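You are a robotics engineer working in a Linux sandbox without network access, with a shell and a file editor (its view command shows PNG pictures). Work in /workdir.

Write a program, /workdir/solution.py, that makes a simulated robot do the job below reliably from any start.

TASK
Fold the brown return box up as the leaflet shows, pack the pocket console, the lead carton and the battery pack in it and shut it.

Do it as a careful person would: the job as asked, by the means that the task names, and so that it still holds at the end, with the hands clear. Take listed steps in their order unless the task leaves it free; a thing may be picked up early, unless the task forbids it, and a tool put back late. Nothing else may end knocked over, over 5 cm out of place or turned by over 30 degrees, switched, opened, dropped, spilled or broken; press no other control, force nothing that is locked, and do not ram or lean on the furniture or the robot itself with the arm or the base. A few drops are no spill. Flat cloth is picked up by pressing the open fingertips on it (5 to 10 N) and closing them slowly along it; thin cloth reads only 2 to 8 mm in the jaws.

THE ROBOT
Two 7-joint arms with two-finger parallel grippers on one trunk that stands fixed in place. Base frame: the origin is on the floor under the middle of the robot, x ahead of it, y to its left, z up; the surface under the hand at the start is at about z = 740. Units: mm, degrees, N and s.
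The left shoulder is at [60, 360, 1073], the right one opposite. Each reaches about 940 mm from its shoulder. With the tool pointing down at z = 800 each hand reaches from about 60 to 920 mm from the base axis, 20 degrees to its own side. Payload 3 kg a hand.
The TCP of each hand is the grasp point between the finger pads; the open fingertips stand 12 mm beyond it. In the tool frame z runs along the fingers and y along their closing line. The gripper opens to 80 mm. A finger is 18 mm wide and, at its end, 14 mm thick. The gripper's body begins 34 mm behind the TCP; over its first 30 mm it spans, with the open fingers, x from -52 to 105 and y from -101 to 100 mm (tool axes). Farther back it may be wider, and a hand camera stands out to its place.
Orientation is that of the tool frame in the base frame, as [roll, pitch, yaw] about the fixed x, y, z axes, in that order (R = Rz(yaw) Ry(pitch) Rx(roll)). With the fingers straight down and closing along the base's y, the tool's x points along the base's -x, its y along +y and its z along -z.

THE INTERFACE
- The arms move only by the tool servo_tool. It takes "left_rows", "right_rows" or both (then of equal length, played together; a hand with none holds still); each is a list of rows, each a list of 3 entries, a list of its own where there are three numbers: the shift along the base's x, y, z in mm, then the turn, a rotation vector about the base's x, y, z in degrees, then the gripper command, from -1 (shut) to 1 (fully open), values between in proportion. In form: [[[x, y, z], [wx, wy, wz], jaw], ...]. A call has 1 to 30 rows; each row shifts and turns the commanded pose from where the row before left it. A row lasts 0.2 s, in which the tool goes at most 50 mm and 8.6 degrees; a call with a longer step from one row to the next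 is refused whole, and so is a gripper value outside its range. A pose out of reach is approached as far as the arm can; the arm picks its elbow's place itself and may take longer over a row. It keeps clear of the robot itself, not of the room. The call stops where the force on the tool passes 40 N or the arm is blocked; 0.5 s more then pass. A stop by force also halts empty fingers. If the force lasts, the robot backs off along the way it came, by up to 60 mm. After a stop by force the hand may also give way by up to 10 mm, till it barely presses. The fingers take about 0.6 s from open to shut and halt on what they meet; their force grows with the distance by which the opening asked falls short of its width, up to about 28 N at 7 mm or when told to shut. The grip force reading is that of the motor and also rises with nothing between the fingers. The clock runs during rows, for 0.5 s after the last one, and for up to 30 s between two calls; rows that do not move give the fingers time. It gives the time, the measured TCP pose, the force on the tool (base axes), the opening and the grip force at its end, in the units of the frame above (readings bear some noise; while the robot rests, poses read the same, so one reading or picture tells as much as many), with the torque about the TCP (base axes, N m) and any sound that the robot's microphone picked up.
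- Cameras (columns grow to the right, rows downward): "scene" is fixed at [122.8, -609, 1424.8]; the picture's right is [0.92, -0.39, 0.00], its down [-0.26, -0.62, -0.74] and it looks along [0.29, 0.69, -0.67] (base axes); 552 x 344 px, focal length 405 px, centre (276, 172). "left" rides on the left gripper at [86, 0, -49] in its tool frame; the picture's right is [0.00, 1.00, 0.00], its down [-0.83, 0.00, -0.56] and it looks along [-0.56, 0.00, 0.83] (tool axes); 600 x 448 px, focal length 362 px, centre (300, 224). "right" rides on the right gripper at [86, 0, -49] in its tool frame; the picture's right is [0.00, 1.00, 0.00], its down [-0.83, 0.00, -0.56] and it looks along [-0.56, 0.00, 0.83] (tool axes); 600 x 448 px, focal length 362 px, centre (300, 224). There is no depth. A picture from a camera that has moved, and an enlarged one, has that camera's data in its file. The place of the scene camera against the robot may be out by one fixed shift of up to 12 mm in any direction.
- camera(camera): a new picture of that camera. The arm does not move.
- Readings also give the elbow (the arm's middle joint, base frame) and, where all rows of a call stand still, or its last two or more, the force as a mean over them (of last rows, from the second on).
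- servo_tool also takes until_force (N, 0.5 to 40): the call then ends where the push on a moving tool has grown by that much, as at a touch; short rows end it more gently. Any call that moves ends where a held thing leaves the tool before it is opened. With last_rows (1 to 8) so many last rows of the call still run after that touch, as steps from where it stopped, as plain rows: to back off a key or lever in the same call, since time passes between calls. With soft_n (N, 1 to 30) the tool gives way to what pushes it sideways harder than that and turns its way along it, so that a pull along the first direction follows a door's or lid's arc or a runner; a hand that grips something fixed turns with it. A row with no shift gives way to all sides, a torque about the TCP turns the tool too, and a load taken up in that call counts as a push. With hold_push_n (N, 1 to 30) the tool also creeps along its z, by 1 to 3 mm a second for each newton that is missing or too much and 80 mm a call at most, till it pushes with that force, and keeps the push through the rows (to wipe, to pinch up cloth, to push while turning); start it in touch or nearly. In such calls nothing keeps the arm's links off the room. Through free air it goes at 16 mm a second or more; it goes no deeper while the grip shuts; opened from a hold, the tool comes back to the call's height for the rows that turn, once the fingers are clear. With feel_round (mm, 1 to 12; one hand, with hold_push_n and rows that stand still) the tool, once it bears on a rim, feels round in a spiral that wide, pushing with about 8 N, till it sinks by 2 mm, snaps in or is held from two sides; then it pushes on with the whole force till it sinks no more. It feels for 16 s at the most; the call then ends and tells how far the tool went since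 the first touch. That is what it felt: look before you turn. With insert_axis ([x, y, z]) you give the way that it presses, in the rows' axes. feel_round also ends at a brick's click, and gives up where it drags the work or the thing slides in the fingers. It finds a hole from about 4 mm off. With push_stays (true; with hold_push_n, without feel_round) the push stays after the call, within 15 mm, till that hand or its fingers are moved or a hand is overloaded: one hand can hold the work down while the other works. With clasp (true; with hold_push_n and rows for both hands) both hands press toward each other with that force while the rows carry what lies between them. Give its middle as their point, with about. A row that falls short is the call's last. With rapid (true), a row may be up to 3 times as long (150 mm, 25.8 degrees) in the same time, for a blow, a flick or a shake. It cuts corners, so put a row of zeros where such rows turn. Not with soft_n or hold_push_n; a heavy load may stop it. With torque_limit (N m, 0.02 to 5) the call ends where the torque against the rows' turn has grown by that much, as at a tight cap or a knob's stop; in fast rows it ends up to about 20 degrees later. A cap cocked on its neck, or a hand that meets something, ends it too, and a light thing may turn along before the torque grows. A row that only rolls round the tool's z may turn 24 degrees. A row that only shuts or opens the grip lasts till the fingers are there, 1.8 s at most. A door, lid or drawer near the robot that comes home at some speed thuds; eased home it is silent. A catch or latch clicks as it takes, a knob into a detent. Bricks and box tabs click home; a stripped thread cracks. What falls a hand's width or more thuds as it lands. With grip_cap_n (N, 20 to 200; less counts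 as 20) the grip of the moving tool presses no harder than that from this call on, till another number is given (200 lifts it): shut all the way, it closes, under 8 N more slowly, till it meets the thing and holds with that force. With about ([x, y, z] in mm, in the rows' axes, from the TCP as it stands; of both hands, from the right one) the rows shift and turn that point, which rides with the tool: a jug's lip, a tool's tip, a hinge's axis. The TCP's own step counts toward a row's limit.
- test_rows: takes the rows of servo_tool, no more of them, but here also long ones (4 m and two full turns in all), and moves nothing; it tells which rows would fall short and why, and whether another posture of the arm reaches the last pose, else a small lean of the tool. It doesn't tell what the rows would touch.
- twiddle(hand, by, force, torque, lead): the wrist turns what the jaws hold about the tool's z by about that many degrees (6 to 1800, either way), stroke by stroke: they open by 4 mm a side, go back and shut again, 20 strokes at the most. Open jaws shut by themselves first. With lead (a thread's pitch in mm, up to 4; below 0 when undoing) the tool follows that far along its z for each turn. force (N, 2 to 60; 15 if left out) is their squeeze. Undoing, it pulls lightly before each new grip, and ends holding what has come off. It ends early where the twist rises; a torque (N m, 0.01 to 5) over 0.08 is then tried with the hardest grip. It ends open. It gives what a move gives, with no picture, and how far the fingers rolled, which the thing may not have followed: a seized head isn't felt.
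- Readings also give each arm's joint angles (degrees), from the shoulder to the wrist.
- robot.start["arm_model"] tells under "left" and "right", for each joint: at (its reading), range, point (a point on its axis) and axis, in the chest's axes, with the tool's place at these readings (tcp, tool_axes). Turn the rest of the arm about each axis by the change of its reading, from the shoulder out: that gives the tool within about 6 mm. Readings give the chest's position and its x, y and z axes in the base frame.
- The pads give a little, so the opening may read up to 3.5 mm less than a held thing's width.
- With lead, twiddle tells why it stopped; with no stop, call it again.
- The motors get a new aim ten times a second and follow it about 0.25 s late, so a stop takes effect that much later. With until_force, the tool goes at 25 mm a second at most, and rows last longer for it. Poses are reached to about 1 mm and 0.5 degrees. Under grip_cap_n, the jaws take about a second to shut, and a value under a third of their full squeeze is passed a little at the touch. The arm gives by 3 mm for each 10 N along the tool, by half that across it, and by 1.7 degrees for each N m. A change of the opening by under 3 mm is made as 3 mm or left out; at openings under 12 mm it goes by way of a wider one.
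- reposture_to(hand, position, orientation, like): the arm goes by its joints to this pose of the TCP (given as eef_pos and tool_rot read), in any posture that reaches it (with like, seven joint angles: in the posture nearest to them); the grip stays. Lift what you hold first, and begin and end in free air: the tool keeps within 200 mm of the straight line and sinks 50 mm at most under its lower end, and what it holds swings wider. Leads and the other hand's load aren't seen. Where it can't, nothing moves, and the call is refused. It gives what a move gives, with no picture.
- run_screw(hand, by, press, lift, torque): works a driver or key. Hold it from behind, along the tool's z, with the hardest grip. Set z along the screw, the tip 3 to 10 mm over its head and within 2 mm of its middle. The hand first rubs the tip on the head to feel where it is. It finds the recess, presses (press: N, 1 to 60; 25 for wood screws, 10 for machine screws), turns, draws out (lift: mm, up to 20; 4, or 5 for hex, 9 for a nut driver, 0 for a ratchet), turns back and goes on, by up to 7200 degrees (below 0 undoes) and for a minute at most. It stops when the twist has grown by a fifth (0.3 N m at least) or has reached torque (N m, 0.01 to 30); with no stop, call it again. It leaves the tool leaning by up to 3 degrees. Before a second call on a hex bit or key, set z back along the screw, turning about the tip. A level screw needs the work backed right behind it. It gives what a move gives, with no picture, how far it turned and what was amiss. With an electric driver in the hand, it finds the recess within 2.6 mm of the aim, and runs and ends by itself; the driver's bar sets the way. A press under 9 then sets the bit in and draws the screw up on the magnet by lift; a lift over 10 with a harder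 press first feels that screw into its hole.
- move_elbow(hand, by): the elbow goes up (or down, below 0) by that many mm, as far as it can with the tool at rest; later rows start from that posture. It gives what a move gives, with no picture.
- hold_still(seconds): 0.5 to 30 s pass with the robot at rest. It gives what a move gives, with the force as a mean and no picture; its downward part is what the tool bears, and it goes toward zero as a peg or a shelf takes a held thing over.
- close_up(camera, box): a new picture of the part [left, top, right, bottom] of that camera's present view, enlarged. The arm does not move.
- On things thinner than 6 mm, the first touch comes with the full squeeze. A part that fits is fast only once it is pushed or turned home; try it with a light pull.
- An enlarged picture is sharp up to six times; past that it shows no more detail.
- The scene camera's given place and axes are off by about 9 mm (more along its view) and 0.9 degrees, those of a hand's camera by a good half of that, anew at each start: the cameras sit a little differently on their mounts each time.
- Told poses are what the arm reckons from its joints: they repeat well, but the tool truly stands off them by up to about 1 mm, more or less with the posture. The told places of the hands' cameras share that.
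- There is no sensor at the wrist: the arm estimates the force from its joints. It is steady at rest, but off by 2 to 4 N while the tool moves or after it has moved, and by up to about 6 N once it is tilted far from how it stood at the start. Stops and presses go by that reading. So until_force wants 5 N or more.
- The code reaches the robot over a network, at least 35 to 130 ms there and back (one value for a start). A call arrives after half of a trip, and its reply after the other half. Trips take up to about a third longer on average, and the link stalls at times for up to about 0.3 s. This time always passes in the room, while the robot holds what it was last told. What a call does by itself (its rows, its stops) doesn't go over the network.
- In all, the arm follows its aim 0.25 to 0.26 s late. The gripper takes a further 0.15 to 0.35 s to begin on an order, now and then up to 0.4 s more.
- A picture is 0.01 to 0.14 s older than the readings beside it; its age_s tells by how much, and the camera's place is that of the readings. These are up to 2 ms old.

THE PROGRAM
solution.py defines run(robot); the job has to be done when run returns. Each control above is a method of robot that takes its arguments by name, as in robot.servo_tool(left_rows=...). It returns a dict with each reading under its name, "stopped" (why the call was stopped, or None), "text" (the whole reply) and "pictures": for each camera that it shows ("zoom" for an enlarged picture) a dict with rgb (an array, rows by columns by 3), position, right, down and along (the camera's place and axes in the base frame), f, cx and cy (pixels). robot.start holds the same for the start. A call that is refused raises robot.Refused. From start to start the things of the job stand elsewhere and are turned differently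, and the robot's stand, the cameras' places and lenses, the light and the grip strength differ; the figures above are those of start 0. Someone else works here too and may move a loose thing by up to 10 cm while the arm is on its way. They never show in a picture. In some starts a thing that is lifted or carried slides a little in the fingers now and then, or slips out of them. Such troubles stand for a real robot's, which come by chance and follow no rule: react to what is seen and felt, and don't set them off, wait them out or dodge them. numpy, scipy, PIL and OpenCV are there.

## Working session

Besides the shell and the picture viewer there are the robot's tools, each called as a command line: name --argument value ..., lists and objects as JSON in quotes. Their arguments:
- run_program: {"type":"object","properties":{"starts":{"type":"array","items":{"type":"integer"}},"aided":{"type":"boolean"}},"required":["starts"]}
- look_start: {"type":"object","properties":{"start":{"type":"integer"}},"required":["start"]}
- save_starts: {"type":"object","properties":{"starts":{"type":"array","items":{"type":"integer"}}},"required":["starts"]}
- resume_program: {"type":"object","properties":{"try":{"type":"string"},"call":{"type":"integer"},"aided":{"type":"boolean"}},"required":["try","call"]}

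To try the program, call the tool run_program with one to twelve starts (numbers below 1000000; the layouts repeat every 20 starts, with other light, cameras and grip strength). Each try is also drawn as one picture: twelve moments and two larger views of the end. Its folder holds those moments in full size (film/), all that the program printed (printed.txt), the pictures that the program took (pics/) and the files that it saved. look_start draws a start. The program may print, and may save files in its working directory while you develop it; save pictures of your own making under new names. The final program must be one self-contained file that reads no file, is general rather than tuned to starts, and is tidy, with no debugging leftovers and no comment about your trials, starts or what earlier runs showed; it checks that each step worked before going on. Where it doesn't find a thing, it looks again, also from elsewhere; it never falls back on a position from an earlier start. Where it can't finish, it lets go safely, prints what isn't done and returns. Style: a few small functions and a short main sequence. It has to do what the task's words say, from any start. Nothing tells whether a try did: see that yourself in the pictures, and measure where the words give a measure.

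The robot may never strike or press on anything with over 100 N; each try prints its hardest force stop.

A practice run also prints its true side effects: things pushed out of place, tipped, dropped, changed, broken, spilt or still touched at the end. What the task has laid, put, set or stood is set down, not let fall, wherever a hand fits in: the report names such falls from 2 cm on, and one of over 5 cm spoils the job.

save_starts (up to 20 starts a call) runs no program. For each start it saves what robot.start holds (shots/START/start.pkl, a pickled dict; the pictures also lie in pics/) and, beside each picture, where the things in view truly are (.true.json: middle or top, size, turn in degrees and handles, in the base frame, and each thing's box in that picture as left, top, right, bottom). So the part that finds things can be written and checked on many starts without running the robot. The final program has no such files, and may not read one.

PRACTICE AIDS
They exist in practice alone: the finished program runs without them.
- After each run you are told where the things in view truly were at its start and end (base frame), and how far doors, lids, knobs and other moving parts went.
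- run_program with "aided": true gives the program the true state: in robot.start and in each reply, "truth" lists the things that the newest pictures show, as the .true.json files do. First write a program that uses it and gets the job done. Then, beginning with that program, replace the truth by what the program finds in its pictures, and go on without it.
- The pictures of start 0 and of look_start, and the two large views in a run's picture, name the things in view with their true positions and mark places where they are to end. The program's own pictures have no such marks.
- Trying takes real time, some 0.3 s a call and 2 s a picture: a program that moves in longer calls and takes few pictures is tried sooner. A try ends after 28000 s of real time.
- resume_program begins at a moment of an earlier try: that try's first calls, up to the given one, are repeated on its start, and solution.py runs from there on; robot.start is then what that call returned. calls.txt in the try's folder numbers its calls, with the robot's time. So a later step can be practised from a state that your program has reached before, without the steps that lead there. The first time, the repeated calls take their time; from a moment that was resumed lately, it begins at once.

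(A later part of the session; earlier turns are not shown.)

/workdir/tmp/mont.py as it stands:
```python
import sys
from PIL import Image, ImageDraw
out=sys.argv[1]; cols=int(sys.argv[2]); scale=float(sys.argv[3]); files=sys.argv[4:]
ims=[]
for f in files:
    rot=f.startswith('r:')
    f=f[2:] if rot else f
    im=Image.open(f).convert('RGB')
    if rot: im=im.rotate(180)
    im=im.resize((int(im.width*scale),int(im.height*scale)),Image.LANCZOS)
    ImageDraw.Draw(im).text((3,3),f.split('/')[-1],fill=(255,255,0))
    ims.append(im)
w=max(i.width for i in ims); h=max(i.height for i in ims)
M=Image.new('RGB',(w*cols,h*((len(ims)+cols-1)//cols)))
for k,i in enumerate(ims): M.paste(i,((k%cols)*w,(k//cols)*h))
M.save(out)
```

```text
truly, parts that move: brown return box front wall turns from 90 (shut) to 0 (open) degrees: -0 at the start, -0.1 to 90.6 on the way, 89.4 at the end; brown return box wall top turns from 90 (shut) to 0 (open) degrees: -0 at the start, -0.2 to 91.9 on the way, 89.4 at the end; brown return box right side turns from 90 (shut) to 0 (open) degrees: 0 at the start, 0 to 154.1 on the way, 89.6 at the end; brown return box left side turns from 90 (shut) to 0 (open) degrees: 0 at the start, 0 to 145.4 on the way, 89.6 at the end; brown return box inner wall turns from 90 (shut) to 0 (open) degrees: -0 at the start, -0 to 106.7 on the way, 89.8 at the end; brown return box back wall turns from 90 (shut) to 0 (open) degrees: -0 at the start, -1.8 to 90.5 on the way, 87.7 at the end; brown return box right front ear turns from 90 (shut) to 0 (open) degrees: -0 at the start, -56.5 to 114.7 on the way, 89.6 at the end; brown return box left front ear turns from 90 (shut) to 0 (open) degrees: -0 at the start, -21 to 145.3 on the way, 89.6 at the end
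Looking again: a move was stopped: stopped in row 25 (left hand): the force on the tool passed its limit at 52 N (the readings are from after the stop); the commanded pose is now the measured one
Looking again: a move was stopped: stopped in row 4 (right hand): the held thing left the tool; the commanded pose is now the measured one
The box is folded, packed and shut.

start 94: the program ran to its end; ended at 1026 s after 492 calls; force stops 0; side effects: none; picture: runs/144_start94/film.png
truly, at the start (base frame, mm): brown return box middle [445.0, 69.0, 741.0], turned 27.0 degrees; pocket console middle [549.0, -270.0, 757.0], turned -177.0 degrees; brown return box inside top [444.0, 71.0, 743.0], turned 27.0 degrees; lead carton middle [549.0, -360.0, 758.0], turned 176.0 degrees; battery pack middle [549.0, -445.0, 756.0], turned -174.0 degrees; box leaflet middle [731.0, 131.0, 873.0], turned -87.0 degrees; brown return box right front ear middle [600.0, 32.0, 741.0], turned to -0.0 degrees (shut 90.0, open 0.0); brown return box right side middle [554.0, 124.0, 741.0], turned to 0.0 degrees (shut 90.0, open 0.0); brown return box front wall middle [491.0, -22.0, 741.0], turned to -0.0 degrees (shut 90.0, open 0.0); brown return box wall top middle [504.0, -48.0, 741.0], turned to -0.0 degrees (shut 90.0, open 0.0); brown return box inner wall middle [517.0, -73.0, 741.0], turned to -0.0 degrees (shut 90.0, open 0.0); order board middle [549.0, -350.0, 744.0], turned -180.0 degrees; brown return box right back ear middle [508.0, 215.0, 741.0], turned to 0.0 degrees (shut 90.0, open 0.0); brown return box left front ear middle [382.0, -77.0, 741.0], turned to -0.0 degrees (shut 90.0, open 0.0); brown return box back wall middle [399.0, 161.0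, 741.0], turned to -0.0 degrees (shut 90.0, open 0.0); brown return box left side middle [336.0, 14.0, 741.0], turned to 0.0 degrees (shut 90.0, open 0.0)
truly, at the end (base frame, mm): brown return box middle [388.0, 5.0, 741.0], turned 4.0 degrees; brown return box wall top middle [393.0, -68.0, 793.0], turned to 88.3 degrees (shut 90.0, open 0.0); brown return box lid middle [388.0, 12.0, 791.0], turned to 93.8 degrees (shut 90.0, open 0.0); brown return box front wall middle [393.0, -71.0, 767.0], turned to 89.4 degrees (shut 90.0, open 0.0); brown return box inner wall middle [393.0, -64.0, 768.0], turned to 90.9 degrees (shut 90.0, open 0.0); brown return box lid flap middle [393.0, -60.0, 768.0], turned to 86.0 degrees (shut 90.0, open 0.0); brown return box back wall middle [383.0, 83.0, 767.0], turned to 87.6 degrees (shut 90.0, open 0.0); brown return box left lid wing middle [297.0, 4.0, 771.0], turned to 92.2 degrees (shut 90.0, open 0.0); brown return box right lid wing middle [480.0, 16.0, 771.0], turned to 90.0 degrees (shut 90.0, open 0.0); brown return box left side middle [292.0, -1.0, 767.0], turned to 89.5 degrees (shut 90.0, open 0.0); brown return box right side middle [485.0, 12.0, 767.0], turned to 89.5 degrees (shut 90.0, open 0.0); order board middle [549.0, -350.0, 744.0], turned -180.0 degrees; box leaflet middle [731.0, 131.0, 873.0], turned -87.0 degrees
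truly, parts that move: brown return box right front ear turns from 90 (shut) to 0 (open) degrees: -0 at the start, -55.9 to 145.3 on the way, 89.6 at the end; brown return box right side turns from 90 (shut) to 0 (open) degrees: 0 at the start, 0 to 153.9 on the way, 89.5 at the end; brown return box front wall turns from 90 (shut) to 0 (open) degrees: -0 at the start, -0.1 to 90.5 on the way, 89.4 at the end; brown return box wall top turns from 90 (shut) to 0 (open) degrees: -0 at the start, -0.2 to 93.8 on the way, 88.3 at the end; brown return box inner wall turns from 90 (shut) to 0 (open) degrees: -0 at the start, -0 to 109.8 on the way, 90.9 at the end; brown return box right back ear turns from 90 (shut) to 0 (open) degrees: 0 at the start, -55.3 to 145.7 on the way, 89.5 at the end; brown return box left front ear turns from 90 (shut) to 0 (open) degrees: -0 at the start, -27.8 to 145.1 on the way, 89.6 at the end; brown return box back wall turns from 90 (shut) to 0 (open) degrees: -0 at the start, -1.6 to 90.5 on the way, 87.6 at the end
The box is folded, packed and shut.

start 95: the program ran to its end; ended at 943 s after 456 calls; force stops 0; side effects: none; picture: runs/144_start95/film.png
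truly, at the start (base frame, mm): brown return box middle [538.0, 144.0, 741.0], turned -20.0 degrees; pocket console middle [462.0, -156.0, 757.0], turned -109.0 degrees; brown return box inside top [539.0, 145.0, 743.0], turned -20.0 degrees; lead carton middle [545.0, -189.0, 758.0], turned -116.0 degrees; battery pack middle [624.0, -221.0, 756.0], turned -106.0 degrees; order board middle [536.0, -186.0, 744.0], turned -112.0 degrees; box leaflet middle [845.0, 230.0, 873.0], turned -90.0 degrees; brown return box right back ear middle [688.0, 197.0, 741.0], turned to 0.0 degrees (shut 90.0, open 0.0); brown return box back wall middle [573.0, 240.0, 741.0], turned to -0.0 degrees (shut 90.0, open 0.0); yellow cloth middle [799.0, -313.0, 766.0], its own corners [[800.0, -331.0, 741.0], [791.0, -208.0, 741.0], [777.0, -393.0, 755.0], [820.0, -427.0, 741.0]], 20% lying open; brown return box right lid wing middle [713.0, 295.0, 741.0], turned to 0.0 degrees (shut 90.0, open 0.0); brown return box lid middle [607.0, 331.0, 741.0], turned to 0.0 degrees (shut 90.0, open 0.0); brown return box right side middle [653.0, 102.0, 741.0], turned to 0.0 degrees (shut 90.0, open 0.0); red power lead middle [627.0, -524.0, 743.0]; brown return box left back ear middle [459.0, 281.0, 741.0], turned to 0.0 degrees (shut 90.0, open 0.0); brown return box lid flap middle [639.0, 418.0, 741.0], turned to 0.0 degrees (shut 90.0, open 0.0)
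truly, at the end (base frame, mm): brown return box middle [490.0, 135.0, 741.0], turned 6.0 degrees; brown return box inside top [490.0, 137.0, 743.0], turned 6.0 degrees; brown return box wall top middle [497.0, 62.0, 793.0], turned to 89.4 degrees (shut 90.0, open 0.0); brown return box lid middle [489.0, 142.0, 790.0], turned to 94.4 degrees (shut 90.0, open 0.0); brown return box front wall middle [497.0, 59.0, 767.0], turned to 89.4 degrees (shut 90.0, open 0.0); brown return box inner wall middle [496.0, 66.0, 767.0], turned to 89.8 degrees (shut 90.0, open 0.0); order board middle [536.0, -186.0, 744.0], turned -112.0 degrees; brown return box lid flap middle [496.0, 70.0, 766.0], turned to 85.3 degrees (shut 90.0, open 0.0); brown return box back wall middle [482.0, 213.0, 767.0], turned to 87.7 degrees (shut 90.0, open 0.0); brown return box left lid wing middle [398.0, 131.0, 770.0], turned to 91.4 degrees (shut 90.0, open 0.0); brown return box right lid wing middle [581.0, 149.0, 770.0], turned to 88.9 degrees (shut 90.0, open 0.0); brown return box left side middle [393.0, 126.0, 767.0], turned to 89.6 degrees (shut 90.0, open 0.0); brown return box right side middle [586.0, 145.0, 767.0], turned to 89.6 degrees (shut 90.0, open 0.0); box leaflet middle [845.0, 230.0, 873.0], turned -90.0 degrees; yellow cloth middle [799.0, -313.0, 766.0], its own corners [[800.0, -331.0, 741.0], [791.0, -208.0, 741.0], [777.0, -393.0, 755.0], [820.0, -427.0, 741.0]], 20% lying open
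truly, parts that move: brown return box right back ear turns from 90 (shut) to 0 (open) degrees: 0 at the start, -53.5 to 145.2 on the way, 89.6 at the end; brown return box back wall turns from 90 (shut) to 0 (open) degrees: -0 at the start, -1.6 to 90.5 on the way, 87.7 at the end; brown return box right lid wing turns from 90 (shut) to 0 (open) degrees: 0 at the start, 0 to 159 on the way, 88.9 at the end; brown return box lid turns from 90 (shut) to 0 (open) degrees: 0 at the start, -0.5 to 94.4 on the way, 94.4 at the end; brown return box right side turns from 90 (shut) to 0 (open) degrees: 0 at the start, 0 to 153.3 on the way, 89.6 at the end; brown return box left back ear turns from 90 (shut) to 0 (open) degrees: 0 at the start, -24.7 to 144.9 on the way, 89.5 at the end; brown return box lid flap turns from 90 (shut) to 0 (open) degrees: 0 at the start, -38.9 to 114.9 on the way, 85.3 at the end; brown return box left side turns from 90 (shut) to 0 (open) degrees: 0 at the start, 0 to 146.7 on the way, 89.6 at the end
The box is folded, packed and shut.

start 96: the program ran to its end; ended at 976 s after 462 calls; force stops 2, the hardest at 40 N; side effects: none; picture: runs/144_start96/film.png
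truly, at the start (base frame, mm): brown return box middle [474.0, 181.0, 741.0], turned 24.0 degrees; pocket console middle [527.0, -151.0, 757.0], turned -179.0 degrees; brown return box inside top [474.0, 182.0, 743.0], turned 24.0 degrees; lead carton middle [525.0, -241.0, 758.0], turned 174.0 degrees; order board middle [525.0, -231.0, 744.0], turned 178.0 degrees; yellow cloth middle [749.0, -313.0, 766.0], its own corners [[750.0, -331.0, 741.0], [741.0, -208.0, 741.0], [727.0, -393.0, 755.0], [770.0, -427.0, 741.0]], 20% lying open; brown return box right side middle [586.0, 229.0, 741.0], turned to 0.0 degrees (shut 90.0, open 0.0); brown return box front wall middle [515.0, 87.0, 741.0], turned to -0.0 degrees (shut 90.0, open 0.0); brown return box back wall middle [434.0, 275.0, 741.0], turned to -0.0 degrees (shut 90.0, open 0.0); brown return box right front ear middle [627.0, 135.0, 741.0], turned to -0.0 degrees (shut 90.0, open 0.0); brown return box wall top middle [527.0, 60.0, 741.0], turned to -0.0 degrees (shut 90.0, open 0.0); brown return box right back ear middle [546.0, 323.0, 741.0], turned to 0.0 degrees (shut 90.0, open 0.0); red power plug middle [690.0, -500.0, 746.0], turned -90.0 degrees; brown return box left side middle [362.0, 132.0, 741.0], turned to 0.0 degrees (shut 90.0, open 0.0); brown return box inner wall middle [538.0, 34.0, 741.0], turned to -0.0 degrees (shut 90.0, open 0.0); brown return box left front ear middle [403.0, 38.0, 741.0], turned to -0.0 degrees (shut 90.0, open 0.0)
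truly, at the end (base frame, mm): brown return box inside top [465.0, 123.0, 743.0], turned 5.0 degrees; brown return box wall top middle [472.0, 48.0, 792.0], turned to 90.7 degrees (shut 90.0, open 0.0); brown return box lid middle [464.0, 129.0, 789.0], turned to 94.7 degrees (shut 90.0, open 0.0); brown return box front wall middle [472.0, 45.0, 767.0], turned to 89.4 degrees (shut 90.0, open 0.0); brown return box inner wall middle [472.0, 52.0, 767.0], turned to 88.5 degrees (shut 90.0, open 0.0); brown return box lid flap middle [471.0, 57.0, 765.0], turned to 85.0 degrees (shut 90.0, open 0.0); brown return box back wall middle [458.0, 199.0, 767.0], turned to 87.7 degrees (shut 90.0, open 0.0); brown return box left lid wing middle [374.0, 118.0, 770.0], turned to 91.9 degrees (shut 90.0, open 0.0); order board middle [525.0, -231.0, 744.0], turned 178.0 degrees; brown return box right lid wing middle [557.0, 135.0, 770.0], turned to 89.0 degrees (shut 90.0, open 0.0); brown return box left side middle [369.0, 112.0, 767.0], turned to 89.6 degrees (shut 90.0, open 0.0); brown return box right side middle [561.0, 130.0, 767.0], turned to 89.6 degrees (shut 90.0, open 0.0); box leaflet middle [805.0, 169.0, 873.0], turned -75.0 degrees; yellow cloth middle [749.0, -313.0, 766.0], its own corners [[750.0, -331.0, 741.0], [741.0, -208.0, 741.0], [727.0, -393.0, 755.0], [770.0, -427.0, 741.0]], 20% lying open
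truly, parts that move: brown return box right side turns from 90 (shut) to 0 (open) degrees: 0 at the start, 0 to 154 on the way, 89.6 at the end; brown return box front wall turns from 90 (shut) to 0 (open) degrees: -0 at the start, -0.1 to 90.5 on the way, 89.4 at the end; brown return box back wall turns from 90 (shut) to 0 (open) degrees: -0 at the start, -1.7 to 90.5 on the way, 87.7 at the end; brown return box right front ear turns from 90 (shut) to 0 (open) degrees: -0 at the start, -56.4 to 125.6 on the way, 89.6 at the end; brown return box wall top turns from 90 (shut) to 0 (open) degrees: -0 at the start, -0.2 to 93.5 on the way, 90.7 at the end; brown return box right back ear turns from 90 (shut) to 0 (open) degrees: 0 at the start, -54.7 to 145.1 on the way, 89.6 at the end; brown return box left side turns from 90 (shut) to 0 (open) degrees: 0 at the start, 0 to 147.6 on the way, 89.6 at the end; brown return box inner wall turns from 90 (shut) to 0 (open) degrees: -0 at the start, -0 to 104.6 on the way, 88.5 at the end
Looking again: a move was stopped: stopped in row 27 (left hand): the force on the tool passed its limit at 40 N (the readings are from after the stop); the commanded pose is now the measured one
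The box is folded, packed and shut.

start 97: the program ran to its end; ended at 997 s after 460 calls; force stops 1, the hardest at 40 N; side effects: none; picture: runs/144_start97/film.png
truly, at the start (base frame, mm): brown return box middle [473.0, 99.0, 741.0], turned 9.0 degrees; pocket console middle [501.0, -320.0, 757.0], turned 56.0 degrees; brown return box inside top [473.0, 100.0, 743.0], turned 9.0 degrees; lead carton middle [430.0, -266.0, 758.0], turned 49.0 degrees; battery pack middle [362.0, -215.0, 756.0], turned 59.0 degrees; brown return box right side middle [594.0, 117.0, 741.0], turned to 0.0 degrees (shut 90.0, open 0.0); brown return box front wall middle [488.0, -2.0, 741.0], turned to -0.0 degrees (shut 90.0, open 0.0); brown return box right front ear middle [609.0, 16.0, 741.0], turned to -0.0 degrees (shut 90.0, open 0.0); brown return box wall top middle [492.0, -31.0, 741.0], turned to -0.0 degrees (shut 90.0, open 0.0); brown return box back wall middle [457.0, 200.0, 741.0], turned to -0.0 degrees (shut 90.0, open 0.0); brown return box inner wall middle [497.0, -59.0, 741.0], turned to -0.0 degrees (shut 90.0, open 0.0); box leaflet middle [750.0, 180.0, 873.0], turned -73.0 degrees; brown return box right back ear middle [578.0, 218.0, 741.0], turned to 0.0 degrees (shut 90.0, open 0.0); brown return box left side middle [352.0, 80.0, 741.0], turned to 0.0 degrees (shut 90.0, open 0.0); brown return box left front ear middle [368.0, -21.0, 741.0], turned to -0.0 degrees (shut 90.0, open 0.0); order board middle [438.0, -272.0, 744.0], turned 53.0 degrees
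truly, at the end (base frame, mm): brown return box middle [387.0, 14.0, 741.0], turned 6.0 degrees; brown return box inside top [387.0, 16.0, 743.0], turned 6.0 degrees; brown return box wall top middle [394.0, -59.0, 792.0], turned to 93.7 degrees (shut 90.0, open 0.0); brown return box lid middle [387.0, 21.0, 790.0], turned to 94.3 degrees (shut 90.0, open 0.0); order board middle [437.0, -272.0, 744.0], turned 53.0 degrees; brown return box front wall middle [395.0, -63.0, 767.0], turned to 89.5 degrees (shut 90.0, open 0.0); brown return box inner wall middle [394.0, -56.0, 767.0], turned to 85.5 degrees (shut 90.0, open 0.0); brown return box lid flap middle [394.0, -51.0, 766.0], turned to 85.4 degrees (shut 90.0, open 0.0); brown return box back wall middle [380.0, 91.0, 767.0], turned to 87.6 degrees (shut 90.0, open 0.0); brown return box left lid wing middle [295.0, 10.0, 770.0], turned to 89.9 degrees (shut 90.0, open 0.0); brown return box right lid wing middle [478.0, 27.0, 770.0], turned to 90.2 degrees (shut 90.0, open 0.0); brown return box left side middle [291.0, 5.0, 767.0], turned to 89.8 degrees (shut 90.0, open 0.0); brown return box right side middle [483.0, 23.0, 767.0], turned to 89.6 degrees (shut 90.0, open 0.0); box leaflet middle [750.0, 180.0, 873.0], turned -73.0 degrees; yellow cloth middle [749.0, -363.0, 766.0], its own corners [[750.0, -381.0, 741.0], [741.0, -258.0, 741.0], [727.0, -443.0, 755.0], [770.0, -477.0, 741.0]], 20% lying open
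truly, parts that move: brown return box right side turns from 90 (shut) to 0 (open) degrees: 0 at the start, 0 to 154.2 on the way, 89.6 at the end; brown return box front wall turns from 90 (shut) to 0 (open) degrees: -0 at the start, -0 to 90.5 on the way, 89.5 at the end; brown return box right front ear turns from 90 (shut) to 0 (open) degrees: -0 at the start, -56.9 to 144.8 on the way, 89.6 at the end; brown return box wall top turns from 90 (shut) to 0 (open) degrees: -0 at the start, -0.1 to 93.9 on the way, 93.7 at the end; brown return box back wall turns from 90 (shut) to 0 (open) degrees: -0 at the start, -1.6 to 90.5 on the way, 87.6 at the end; brown return box inner wall turns from 90 (shut) to 0 (open) degrees: -0 at the start, -0 to 108.1 on the way, 85.5 at the end; brown return box right back ear turns from 90 (shut) to 0 (open) degrees: 0 at the start, -54.4 to 145.4 on the way, 89.5 at the end; brown return box left side turns from 90 (shut) to 0 (open) degrees: 0 at the start, 0 to 148.1 on the way, 89.8 at the end
The box is folded, packed and shut.

start 98: the program ran to its end; ended at 939 s after 462 calls; force stops 1, the hardest at 40 N; side effects: none; picture: runs/144_start98/film.png
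truly, at the start (base frame, mm): brown return box middle [536.0, 205.0, 741.0], turned 4.0 degrees; pocket console middle [670.0, -245.0, 757.0], turned 60.0 degrees; brown return box inside top [536.0, 207.0, 743.0], turned 4.0 degrees; lead carton middle [594.0, -196.0, 758.0], turned 53.0 degrees; battery pack middle [523.0, -150.0, 756.0], turned 63.0 degrees; brown return box right back ear middle [650.0, 316.0, 741.0], turned to 0.0 degrees (shut 90.0, open 0.0); brown return box right side middle [658.0, 214.0, 741.0], turned to 0.0 degrees (shut 90.0, open 0.0); order board middle [603.0, -202.0, 744.0], turned 57.0 degrees; brown return box back wall middle [528.0, 307.0, 741.0], turned to -0.0 degrees (shut 90.0, open 0.0); brown return box right lid wing middle [632.0, 415.0, 741.0], turned to 0.0 degrees (shut 90.0, open 0.0); brown return box right front ear middle [665.0, 112.0, 741.0], turned to -0.0 degrees (shut 90.0, open 0.0); brown return box lid middle [521.0, 404.0, 741.0], turned to 0.0 degrees (shut 90.0, open 0.0); brown return box front wall middle [543.0, 103.0, 741.0], turned to -0.0 degrees (shut 90.0, open 0.0); brown return box wall top middle [546.0, 74.0, 741.0], turned to -0.0 degrees (shut 90.0, open 0.0); brown return box left back ear middle [407.0, 298.0, 741.0], turned to 0.0 degrees (shut 90.0, open 0.0); brown return box left side middle [414.0, 196.0, 741.0], turned to -0.0 degrees (shut 90.0, open 0.0)
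truly, at the end (base frame, mm): brown return box middle [534.0, 107.0, 741.0], turned 5.0 degrees; brown return box inside top [534.0, 108.0, 743.0], turned 5.0 degrees; brown return box wall top middle [541.0, 33.0, 793.0], turned to 89.2 degrees (shut 90.0, open 0.0); brown return box lid middle [534.0, 114.0, 791.0], turned to 93.9 degrees (shut 90.0, open 0.0); brown return box front wall middle [541.0, 30.0, 767.0], turned to 89.4 degrees (shut 90.0, open 0.0); brown return box inner wall middle [541.0, 37.0, 768.0], turned to 90.0 degrees (shut 90.0, open 0.0); brown return box lid flap middle [540.0, 42.0, 768.0], turned to 85.8 degrees (shut 90.0, open 0.0); order board middle [603.0, -202.0, 744.0], turned 57.0 degrees; brown return box back wall middle [527.0, 184.0, 767.0], turned to 87.6 degrees (shut 90.0, open 0.0); brown return box left lid wing middle [443.0, 103.0, 771.0], turned to 91.1 degrees (shut 90.0, open 0.0); brown return box right lid wing middle [626.0, 119.0, 771.0], turned to 88.8 degrees (shut 90.0, open 0.0); brown return box left side middle [438.0, 98.0, 767.0], turned to 89.5 degrees (shut 90.0, open 0.0); brown return box right side middle [631.0, 115.0, 767.0], turned to 89.5 degrees (shut 90.0, open 0.0); yellow cloth middle [899.0, -263.0, 766.0], its own corners [[900.0, -281.0, 741.0], [891.0, -158.0, 741.0], [877.0, -343.0, 755.0], [920.0, -377.0, 741.0]], 20% lying open
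truly, parts that move: brown return box right back ear turns from 90 (shut) to 0 (open) degrees: 0 at the start, -55 to 144.4 on the way, 89.6 at the end; brown return box right side turns from 90 (shut) to 0 (open) degrees: 0 at the start, 0 to 153.9 on the way, 89.5 at the end; brown return box back wall turns from 90 (shut) to 0 (open) degrees: -0 at the start, -1.6 to 90.5 on the way, 87.6 at the end; brown return box right lid wing turns from 90 (shut) to 0 (open) degrees: 0 at the start, 0 to 157.1 on the way, 88.8 at the end; brown return box right front ear turns from 90 (shut) to 0 (open) degrees: -0 at the start, -55.8 to 118.4 on the way, 89.6 at the end; brown return box lid turns from 90 (shut) to 0 (open) degrees: 0 at the start, -0.5 to 93.9 on the way, 93.9 at the end; brown return box front wall turns from 90 (shut) to 0 (open) degrees: -0 at the start, -0.2 to 90.6 on the way, 89.4 at the end; brown return box wall top turns from 90 (shut) to 0 (open) degrees: -0 at the start, -0.1 to 93.1 on the way, 89.2 at the end
Looking again: a move was stopped: stopped in row 27 (left hand): the force on the tool passed its limit at 40 N (the readings are from after the stop); the commanded pose is now the measured one
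The box is folded, packed and shut.

start 99: the program ran to its end; ended at 1003 s after 472 calls; force stops 0; side effects: none; picture: runs/144_start99/film.png
truly, at the start (base frame, mm): brown return box middle [512.0, 194.0, 741.0], turned -27.0 degrees; pocket console middle [424.0, -169.0, 757.0], turned -64.0 degrees; brown return box inside top [513.0, 196.0, 743.0], turned -27.0 degrees; lead carton middle [507.0, -133.0, 758.0], turned -71.0 degrees; battery pack middle [585.0, -99.0, 756.0], turned -61.0 degrees; brown return box back wall middle [558.0, 286.0, 741.0], turned to -0.0 degrees (shut 90.0, open 0.0); brown return box left side middle [403.0, 249.0, 741.0], turned to 0.0 degrees (shut 90.0, open 0.0); brown return box left back ear middle [449.0, 340.0, 741.0], turned to 0.0 degrees (shut 90.0, open 0.0); brown return box front wall middle [467.0, 103.0, 741.0], turned to -0.0 degrees (shut 90.0, open 0.0); brown return box left front ear middle [357.0, 157.0, 741.0], turned to -0.0 degrees (shut 90.0, open 0.0); brown return box lid middle [601.0, 373.0, 741.0], turned to 0.0 degrees (shut 90.0, open 0.0); brown return box wall top middle [454.0, 77.0, 741.0], turned to -0.0 degrees (shut 90.0, open 0.0); brown return box right side middle [622.0, 140.0, 741.0], turned to 0.0 degrees (shut 90.0, open 0.0); yellow cloth middle [799.0, -263.0, 766.0], its own corners [[800.0, -281.0, 741.0], [791.0, -158.0, 741.0], [777.0, -343.0, 755.0], [820.0, -377.0, 741.0]], 20% lying open; brown return box left lid wing middle [503.0, 425.0, 741.0], turned to 0.0 degrees (shut 90.0, open 0.0); brown return box right back ear middle [667.0, 231.0, 741.0], turned to 0.0 degrees (shut 90.0, open 0.0)
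truly, at the end (base frame, mm): brown return box middle [483.0, 136.0, 741.0], turned 6.0 degrees; brown return box inside top [483.0, 138.0, 743.0], turned 6.0 degrees; brown return box wall top middle [491.0, 63.0, 793.0], turned to 86.2 degrees (shut 90.0, open 0.0); order board middle [497.0, -137.0, 744.0], turned -67.0 degrees; brown return box lid middle [483.0, 143.0, 791.0], turned to 93.9 degrees (shut 90.0, open 0.0); brown return box front wall middle [491.0, 60.0, 767.0], turned to 89.4 degrees (shut 90.0, open 0.0); brown return box inner wall middle [490.0, 67.0, 768.0], turned to 93.0 degrees (shut 90.0, open 0.0); brown return box lid flap middle [490.0, 71.0, 767.0], turned to 85.8 degrees (shut 90.0, open 0.0); brown return box back wall middle [475.0, 213.0, 767.0], turned to 87.6 degrees (shut 90.0, open 0.0); brown return box left lid wing middle [391.0, 131.0, 771.0], turned to 90.4 degrees (shut 90.0, open 0.0); brown return box right lid wing middle [574.0, 150.0, 771.0], turned to 89.6 degrees (shut 90.0, open 0.0); brown return box left side middle [387.0, 126.0, 767.0], turned to 89.5 degrees (shut 90.0, open 0.0); brown return box right side middle [579.0, 146.0, 767.0], turned to 89.5 degrees (shut 90.0, open 0.0); yellow cloth middle [799.0, -263.0, 766.0], its own corners [[800.0, -281.0, 741.0], [791.0, -158.0, 741.0], [777.0, -343.0, 755.0], [820.0, -377.0, 741.0]], 20% lying open
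truly, parts that move: brown return box back wall turns from 90 (shut) to 0 (open) degrees: -0 at the start, -2.5 to 90.5 on the way, 87.6 at the end; brown return box left side turns from 90 (shut) to 0 (open) degrees: 0 at the start, 0 to 147.4 on the way, 89.5 at the end; brown return box left back ear turns from 90 (shut) to 0 (open) degrees: 0 at the start, -26.9 to 145.1 on the way, 89.4 at the end; brown return box front wall turns from 90 (shut) to 0 (open) degrees: -0 at the start, -0.1 to 90.6 on the way, 89.4 at the end; brown return box left front ear turns from 90 (shut) to 0 (open) degrees: -0 at the start, -26.5 to 145.4 on the way, 89.6 at the end; brown return box lid turns from 90 (shut) to 0 (open) degrees: 0 at the start, -0.5 to 93.9 on the way, 93.9 at the end; brown return box wall top turns from 90 (shut) to 0 (open) degrees: -0 at the start, -0.1 to 92.8 on the way, 86.2 at the end; brown return box right side turns from 90 (shut) to 0 (open) degrees: 0 at the start, 0 to 154.3 on the way, 89.5 at the end
Looking again: a move was stopped: stopped in row 4 (right hand): the held thing left the tool; the commanded pose is now the measured one
The box is folded, packed and shut.

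start 100: the program ran to its end; ended at 973 s after 464 calls; force stops 0; side effects: none; picture: runs/144_start100/film.png
truly, at the start (base frame, mm): brown return box middle [416.0, 124.0, 741.0], turned -13.0 degrees; pocket console middle [365.0, -288.0, 757.0], turned -9.0 degrees; brown return box inside top [417.0, 126.0, 743.0], turned -13.0 degrees; lead carton middle [384.0, -200.0, 758.0], turned -16.0 degrees; battery pack middle [403.0, -117.0, 756.0], turned -6.0 degrees; order board middle [382.0, -209.0, 744.0], turned -12.0 degrees; box leaflet middle [769.0, 80.0, 873.0], turned -90.0 degrees; brown return box right back ear middle [558.0, 196.0, 741.0], turned to 0.0 degrees (shut 90.0, open 0.0); brown return box right side middle [536.0, 97.0, 741.0], turned to 0.0 degrees (shut 90.0, open 0.0); brown return box right lid wing middle [570.0, 297.0, 741.0], turned to 0.0 degrees (shut 90.0, open 0.0); brown return box inner wall middle [381.0, -32.0, 741.0], turned to -0.0 degrees (shut 90.0, open 0.0); brown return box right front ear middle [513.0, -3.0, 741.0], turned to -0.0 degrees (shut 90.0, open 0.0); brown return box wall top middle [388.0, -4.0, 741.0], turned to -0.0 degrees (shut 90.0, open 0.0); brown return box back wall middle [439.0, 224.0, 741.0], turned to -0.0 degrees (shut 90.0, open 0.0); brown return box front wall middle [394.0, 24.0, 741.0], turned to -0.0 degrees (shut 90.0, open 0.0); brown return box lid middle [460.0, 318.0, 741.0], turned to 0.0 degrees (shut 90.0, open 0.0)
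truly, at the end (base frame, mm): brown return box inside top [461.0, 146.0, 743.0], turned 6.0 degrees; brown return box wall top middle [469.0, 71.0, 792.0], turned to 92.4 degrees (shut 90.0, open 0.0); brown return box lid middle [460.0, 151.0, 790.0], turned to 94.2 degrees (shut 90.0, open 0.0); brown return box front wall middle [469.0, 68.0, 767.0], turned to 89.4 degrees (shut 90.0, open 0.0); brown return box inner wall middle [468.0, 75.0, 767.0], turned to 86.8 degrees (shut 90.0, open 0.0); brown return box lid flap middle [468.0, 79.0, 767.0], turned to 85.5 degrees (shut 90.0, open 0.0); brown return box back wall middle [452.0, 221.0, 767.0], turned to 87.6 degrees (shut 90.0, open 0.0); brown return box left lid wing middle [369.0, 139.0, 771.0], turned to 91.0 degrees (shut 90.0, open 0.0); brown return box right lid wing middle [552.0, 158.0, 771.0], turned to 89.1 degrees (shut 90.0, open 0.0); brown return box left side middle [365.0, 134.0, 767.0], turned to 89.6 degrees (shut 90.0, open 0.0); brown return box right side middle [557.0, 154.0, 767.0], turned to 89.6 degrees (shut 90.0, open 0.0); order board middle [382.0, -209.0, 744.0], turned -12.0 degrees; box leaflet middle [773.0, 79.0, 873.0], turned -90.0 degrees
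truly, parts that move: brown return box right back ear turns from 90 (shut) to 0 (open) degrees: 0 at the start, -55.5 to 145 on the way, 89.5 at the end; brown return box right side turns from 90 (shut) to 0 (open) degrees: 0 at the start, 0 to 154 on the way, 89.6 at the end; brown return box right lid wing turns from 90 (shut) to 0 (open) degrees: 0 at the start, 0 to 157.6 on the way, 89.1 at the end; brown return box inner wall turns from 90 (shut) to 0 (open) degrees: -0 at the start, -0 to 110 on the way, 86.8 at the end; brown return box right front ear turns from 90 (shut) to 0 (open) degrees: -0 at the start, -56.2 to 145.1 on the way, 89.6 at the end; brown return box wall top turns from 90 (shut) to 0 (open) degrees: -0 at the start, -0.1 to 92.4 on the way, 92.4 at the end; brown return box back wall turns from 90 (shut) to 0 (open) degrees: -0 at the start, -1.8 to 90.5 on the way, 87.6 at the end; brown return box front wall turns from 90 (shut) to 0 (open) degrees: -0 at the start, -0.1 to 90.6 on the way, 89.4 at the end
The box is folded, packed and shut.
```

```bash
cd /workdir && cat > tmp/last.py <<'E'
import sys,glob
# the last left picture of the open box, and the last left picture
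out=[]
for run in sys.argv[1:]:
    fs=sorted(glob.glob(f'/workdir/runs/{run}/pics/*_left.png')); out+=fs[-2:]
print(*out)
E
python3 tmp/mont.py tmp/m.png 6 0.42 $(python3 tmp/last.py 144_start{91,92,93,94,95,96,97,98,99,100}); for s in 93 96 98; do echo "== $s"; awk '{printf "%s:%.1f%s ",$1,$2-p,($4=="servo_tool"?"":"["substr($4,1,3)"]"); p=$2}' runs/144_start$s/calls.txt | tr ' ' '\n' | sed -n '128,185p' | tr '\n' ' '; echo; done
```

```text
== 93
128:1.2 129:2.0 130:1.9 131:0.8 132:0.0[cam] 133:0.2[cam] 134:1.7 135:1.1 136:0.1[cam] 137:0.1[cam] 138:6.4 139:1.3 140:2.8 141:1.6 142:4.3 143:4.6[hol] 144:2.3 145:1.2 146:4.4 147:1.7 148:5.6 149:1.3 150:2.4 151:1.9 152:1.0 153:2.6 154:0.7 155:4.0 156:2.3 157:0.8 158:0.1[cam] 159:0.1[cam] 160:1.7 161:5.0 162:1.3 163:4.4 164:0.8 165:0.7 166:1.6 167:1.0 168:1.3 169:5.6 170:2.5[hol] 171:1.8 172:3.9 173:1.4 174:0.7 175:0.1[cam] 176:0.1[cam] 177:1.7 178:5.0 179:1.4 180:0.7 181:4.6 182:0.8 183:1.6 184:6.6 185:1.7 
== 96
128:6.1 129:1.3[mov] 130:0.7 131:2.0 132:4.4 133:4.6[hol] 134:2.4 135:1.2 136:2.5 137:1.9 138:0.1[cam] 139:0.2[cam] 140:1.8 141:1.1 142:0.1[cam] 143:0.2[cam] 144:6.4 145:1.1[mov] 146:1.4 147:2.8 148:1.6 149:4.4 150:4.6[hol] 151:2.4 152:1.2 153:4.4 154:1.6 155:6.0 156:1.2 157:2.4 158:1.4[rep] 159:1.2 160:1.0 161:2.6 162:1.2[rep] 163:1.0 164:4.4 165:1.8 166:0.8 167:1.3[rep] 168:1.4[rep] 169:0.1[cam] 170:0.2[cam] 171:1.7 172:5.0 173:1.4 174:4.8 175:1.1[mov] 176:0.8 177:1.6 178:0.9 179:1.5 180:5.5 181:2.7[hol] 182:1.5 183:4.0 184:1.4 185:0.8 
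== 98
128:2.5 129:1.9 130:0.8 131:0.0[cam] 132:0.1[cam] 133:1.7 134:1.1 135:0.1[cam] 136:0.0[cam] 137:6.4 138:1.1[mov] 139:1.4 140:2.7 141:1.5 142:4.4 143:4.5[hol] 144:2.4 145:1.1 146:4.4 147:0.7 148:1.5 149:5.9 150:1.1 151:2.3 152:1.3 153:1.0 154:2.5 155:0.8 156:4.1 157:1.6 158:0.7 159:0.0[cam] 160:0.1[cam] 161:1.9 162:1.2 163:0.0[cam] 164:0.1[cam] 165:1.7 166:5.0 167:0.7 168:1.3 169:0.8 170:4.3 171:0.8 172:1.5 173:1.0 174:1.3 175:5.5 176:2.6[hol] 177:1.5 178:4.2 179:1.3 180:0.8 181:0.0[cam] 182:0.1[cam] 183:1.5 184:5.0 185:1.3 
```

View /workdir/tmp/m.png

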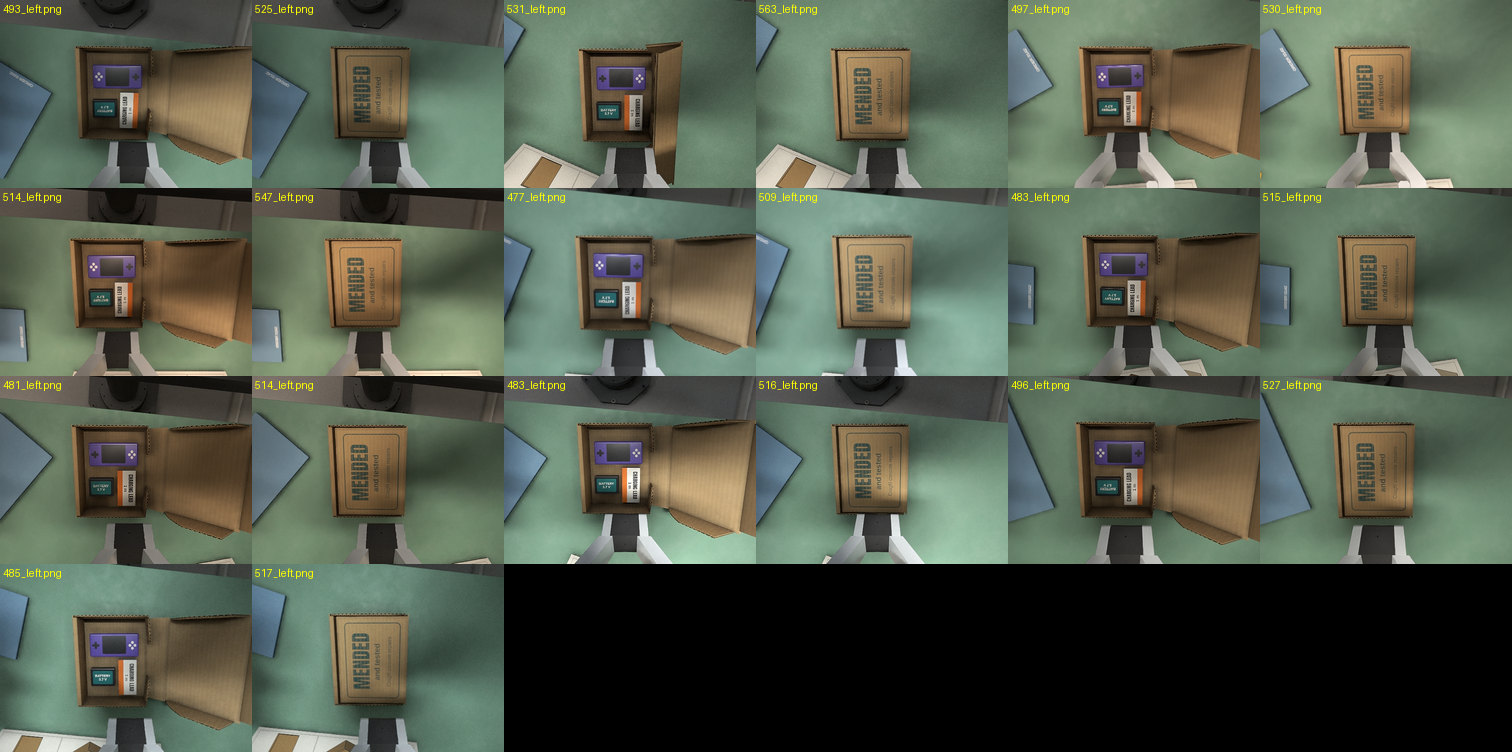

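```bash
cd /workdir; ls; cmp solution.py prog.py && echo same; wc -l solution.py; cat tmp/peek2.py | head -60
```

```text
__pycache__
build.sh
dev.py
harness.py
l
l2
lb
ll
pics
pm
prog.py
runs
shots
solution.py
src
start0
tmp
same
1300 solution.py
import sys; sys.path.insert(0,'/workdir')
import pickle, numpy as np, prog
from prog import *
def run(robot):
    s=pickle.load(open('/workdir/runs/137_start80/job0.pkl','rb'))['start']
    class P:
        start={**s,**robot.start}; Refused=robot.Refused
        def __getattr__(self,n):
            def f(**k):
                r=getattr(robot,n)(**k)
                rows=k.get('right_rows')
                print(n,rows and len(rows),rows and np.round([rw[0]+rw[1] for rw in rows[:4]]).tolist(),r['stopped'],r['right_eef_pos'],r['right_force'],r['right_joint angles'],r['right_opening'])
                return r
            return f
    arms=Arms(P()); arms.place=np.array([449,153,6.])
    arms.aim['right']=arms.aim['right']._replace(gap=0)
    item=ITEMS[0]
    try: print(set_down(arms,item,holding(item,(*item.slot[:2],3),item.slot[2])))
    except Trouble as e: print(e)
    robot.camera(camera='scene'); robot.camera(camera='right')
```

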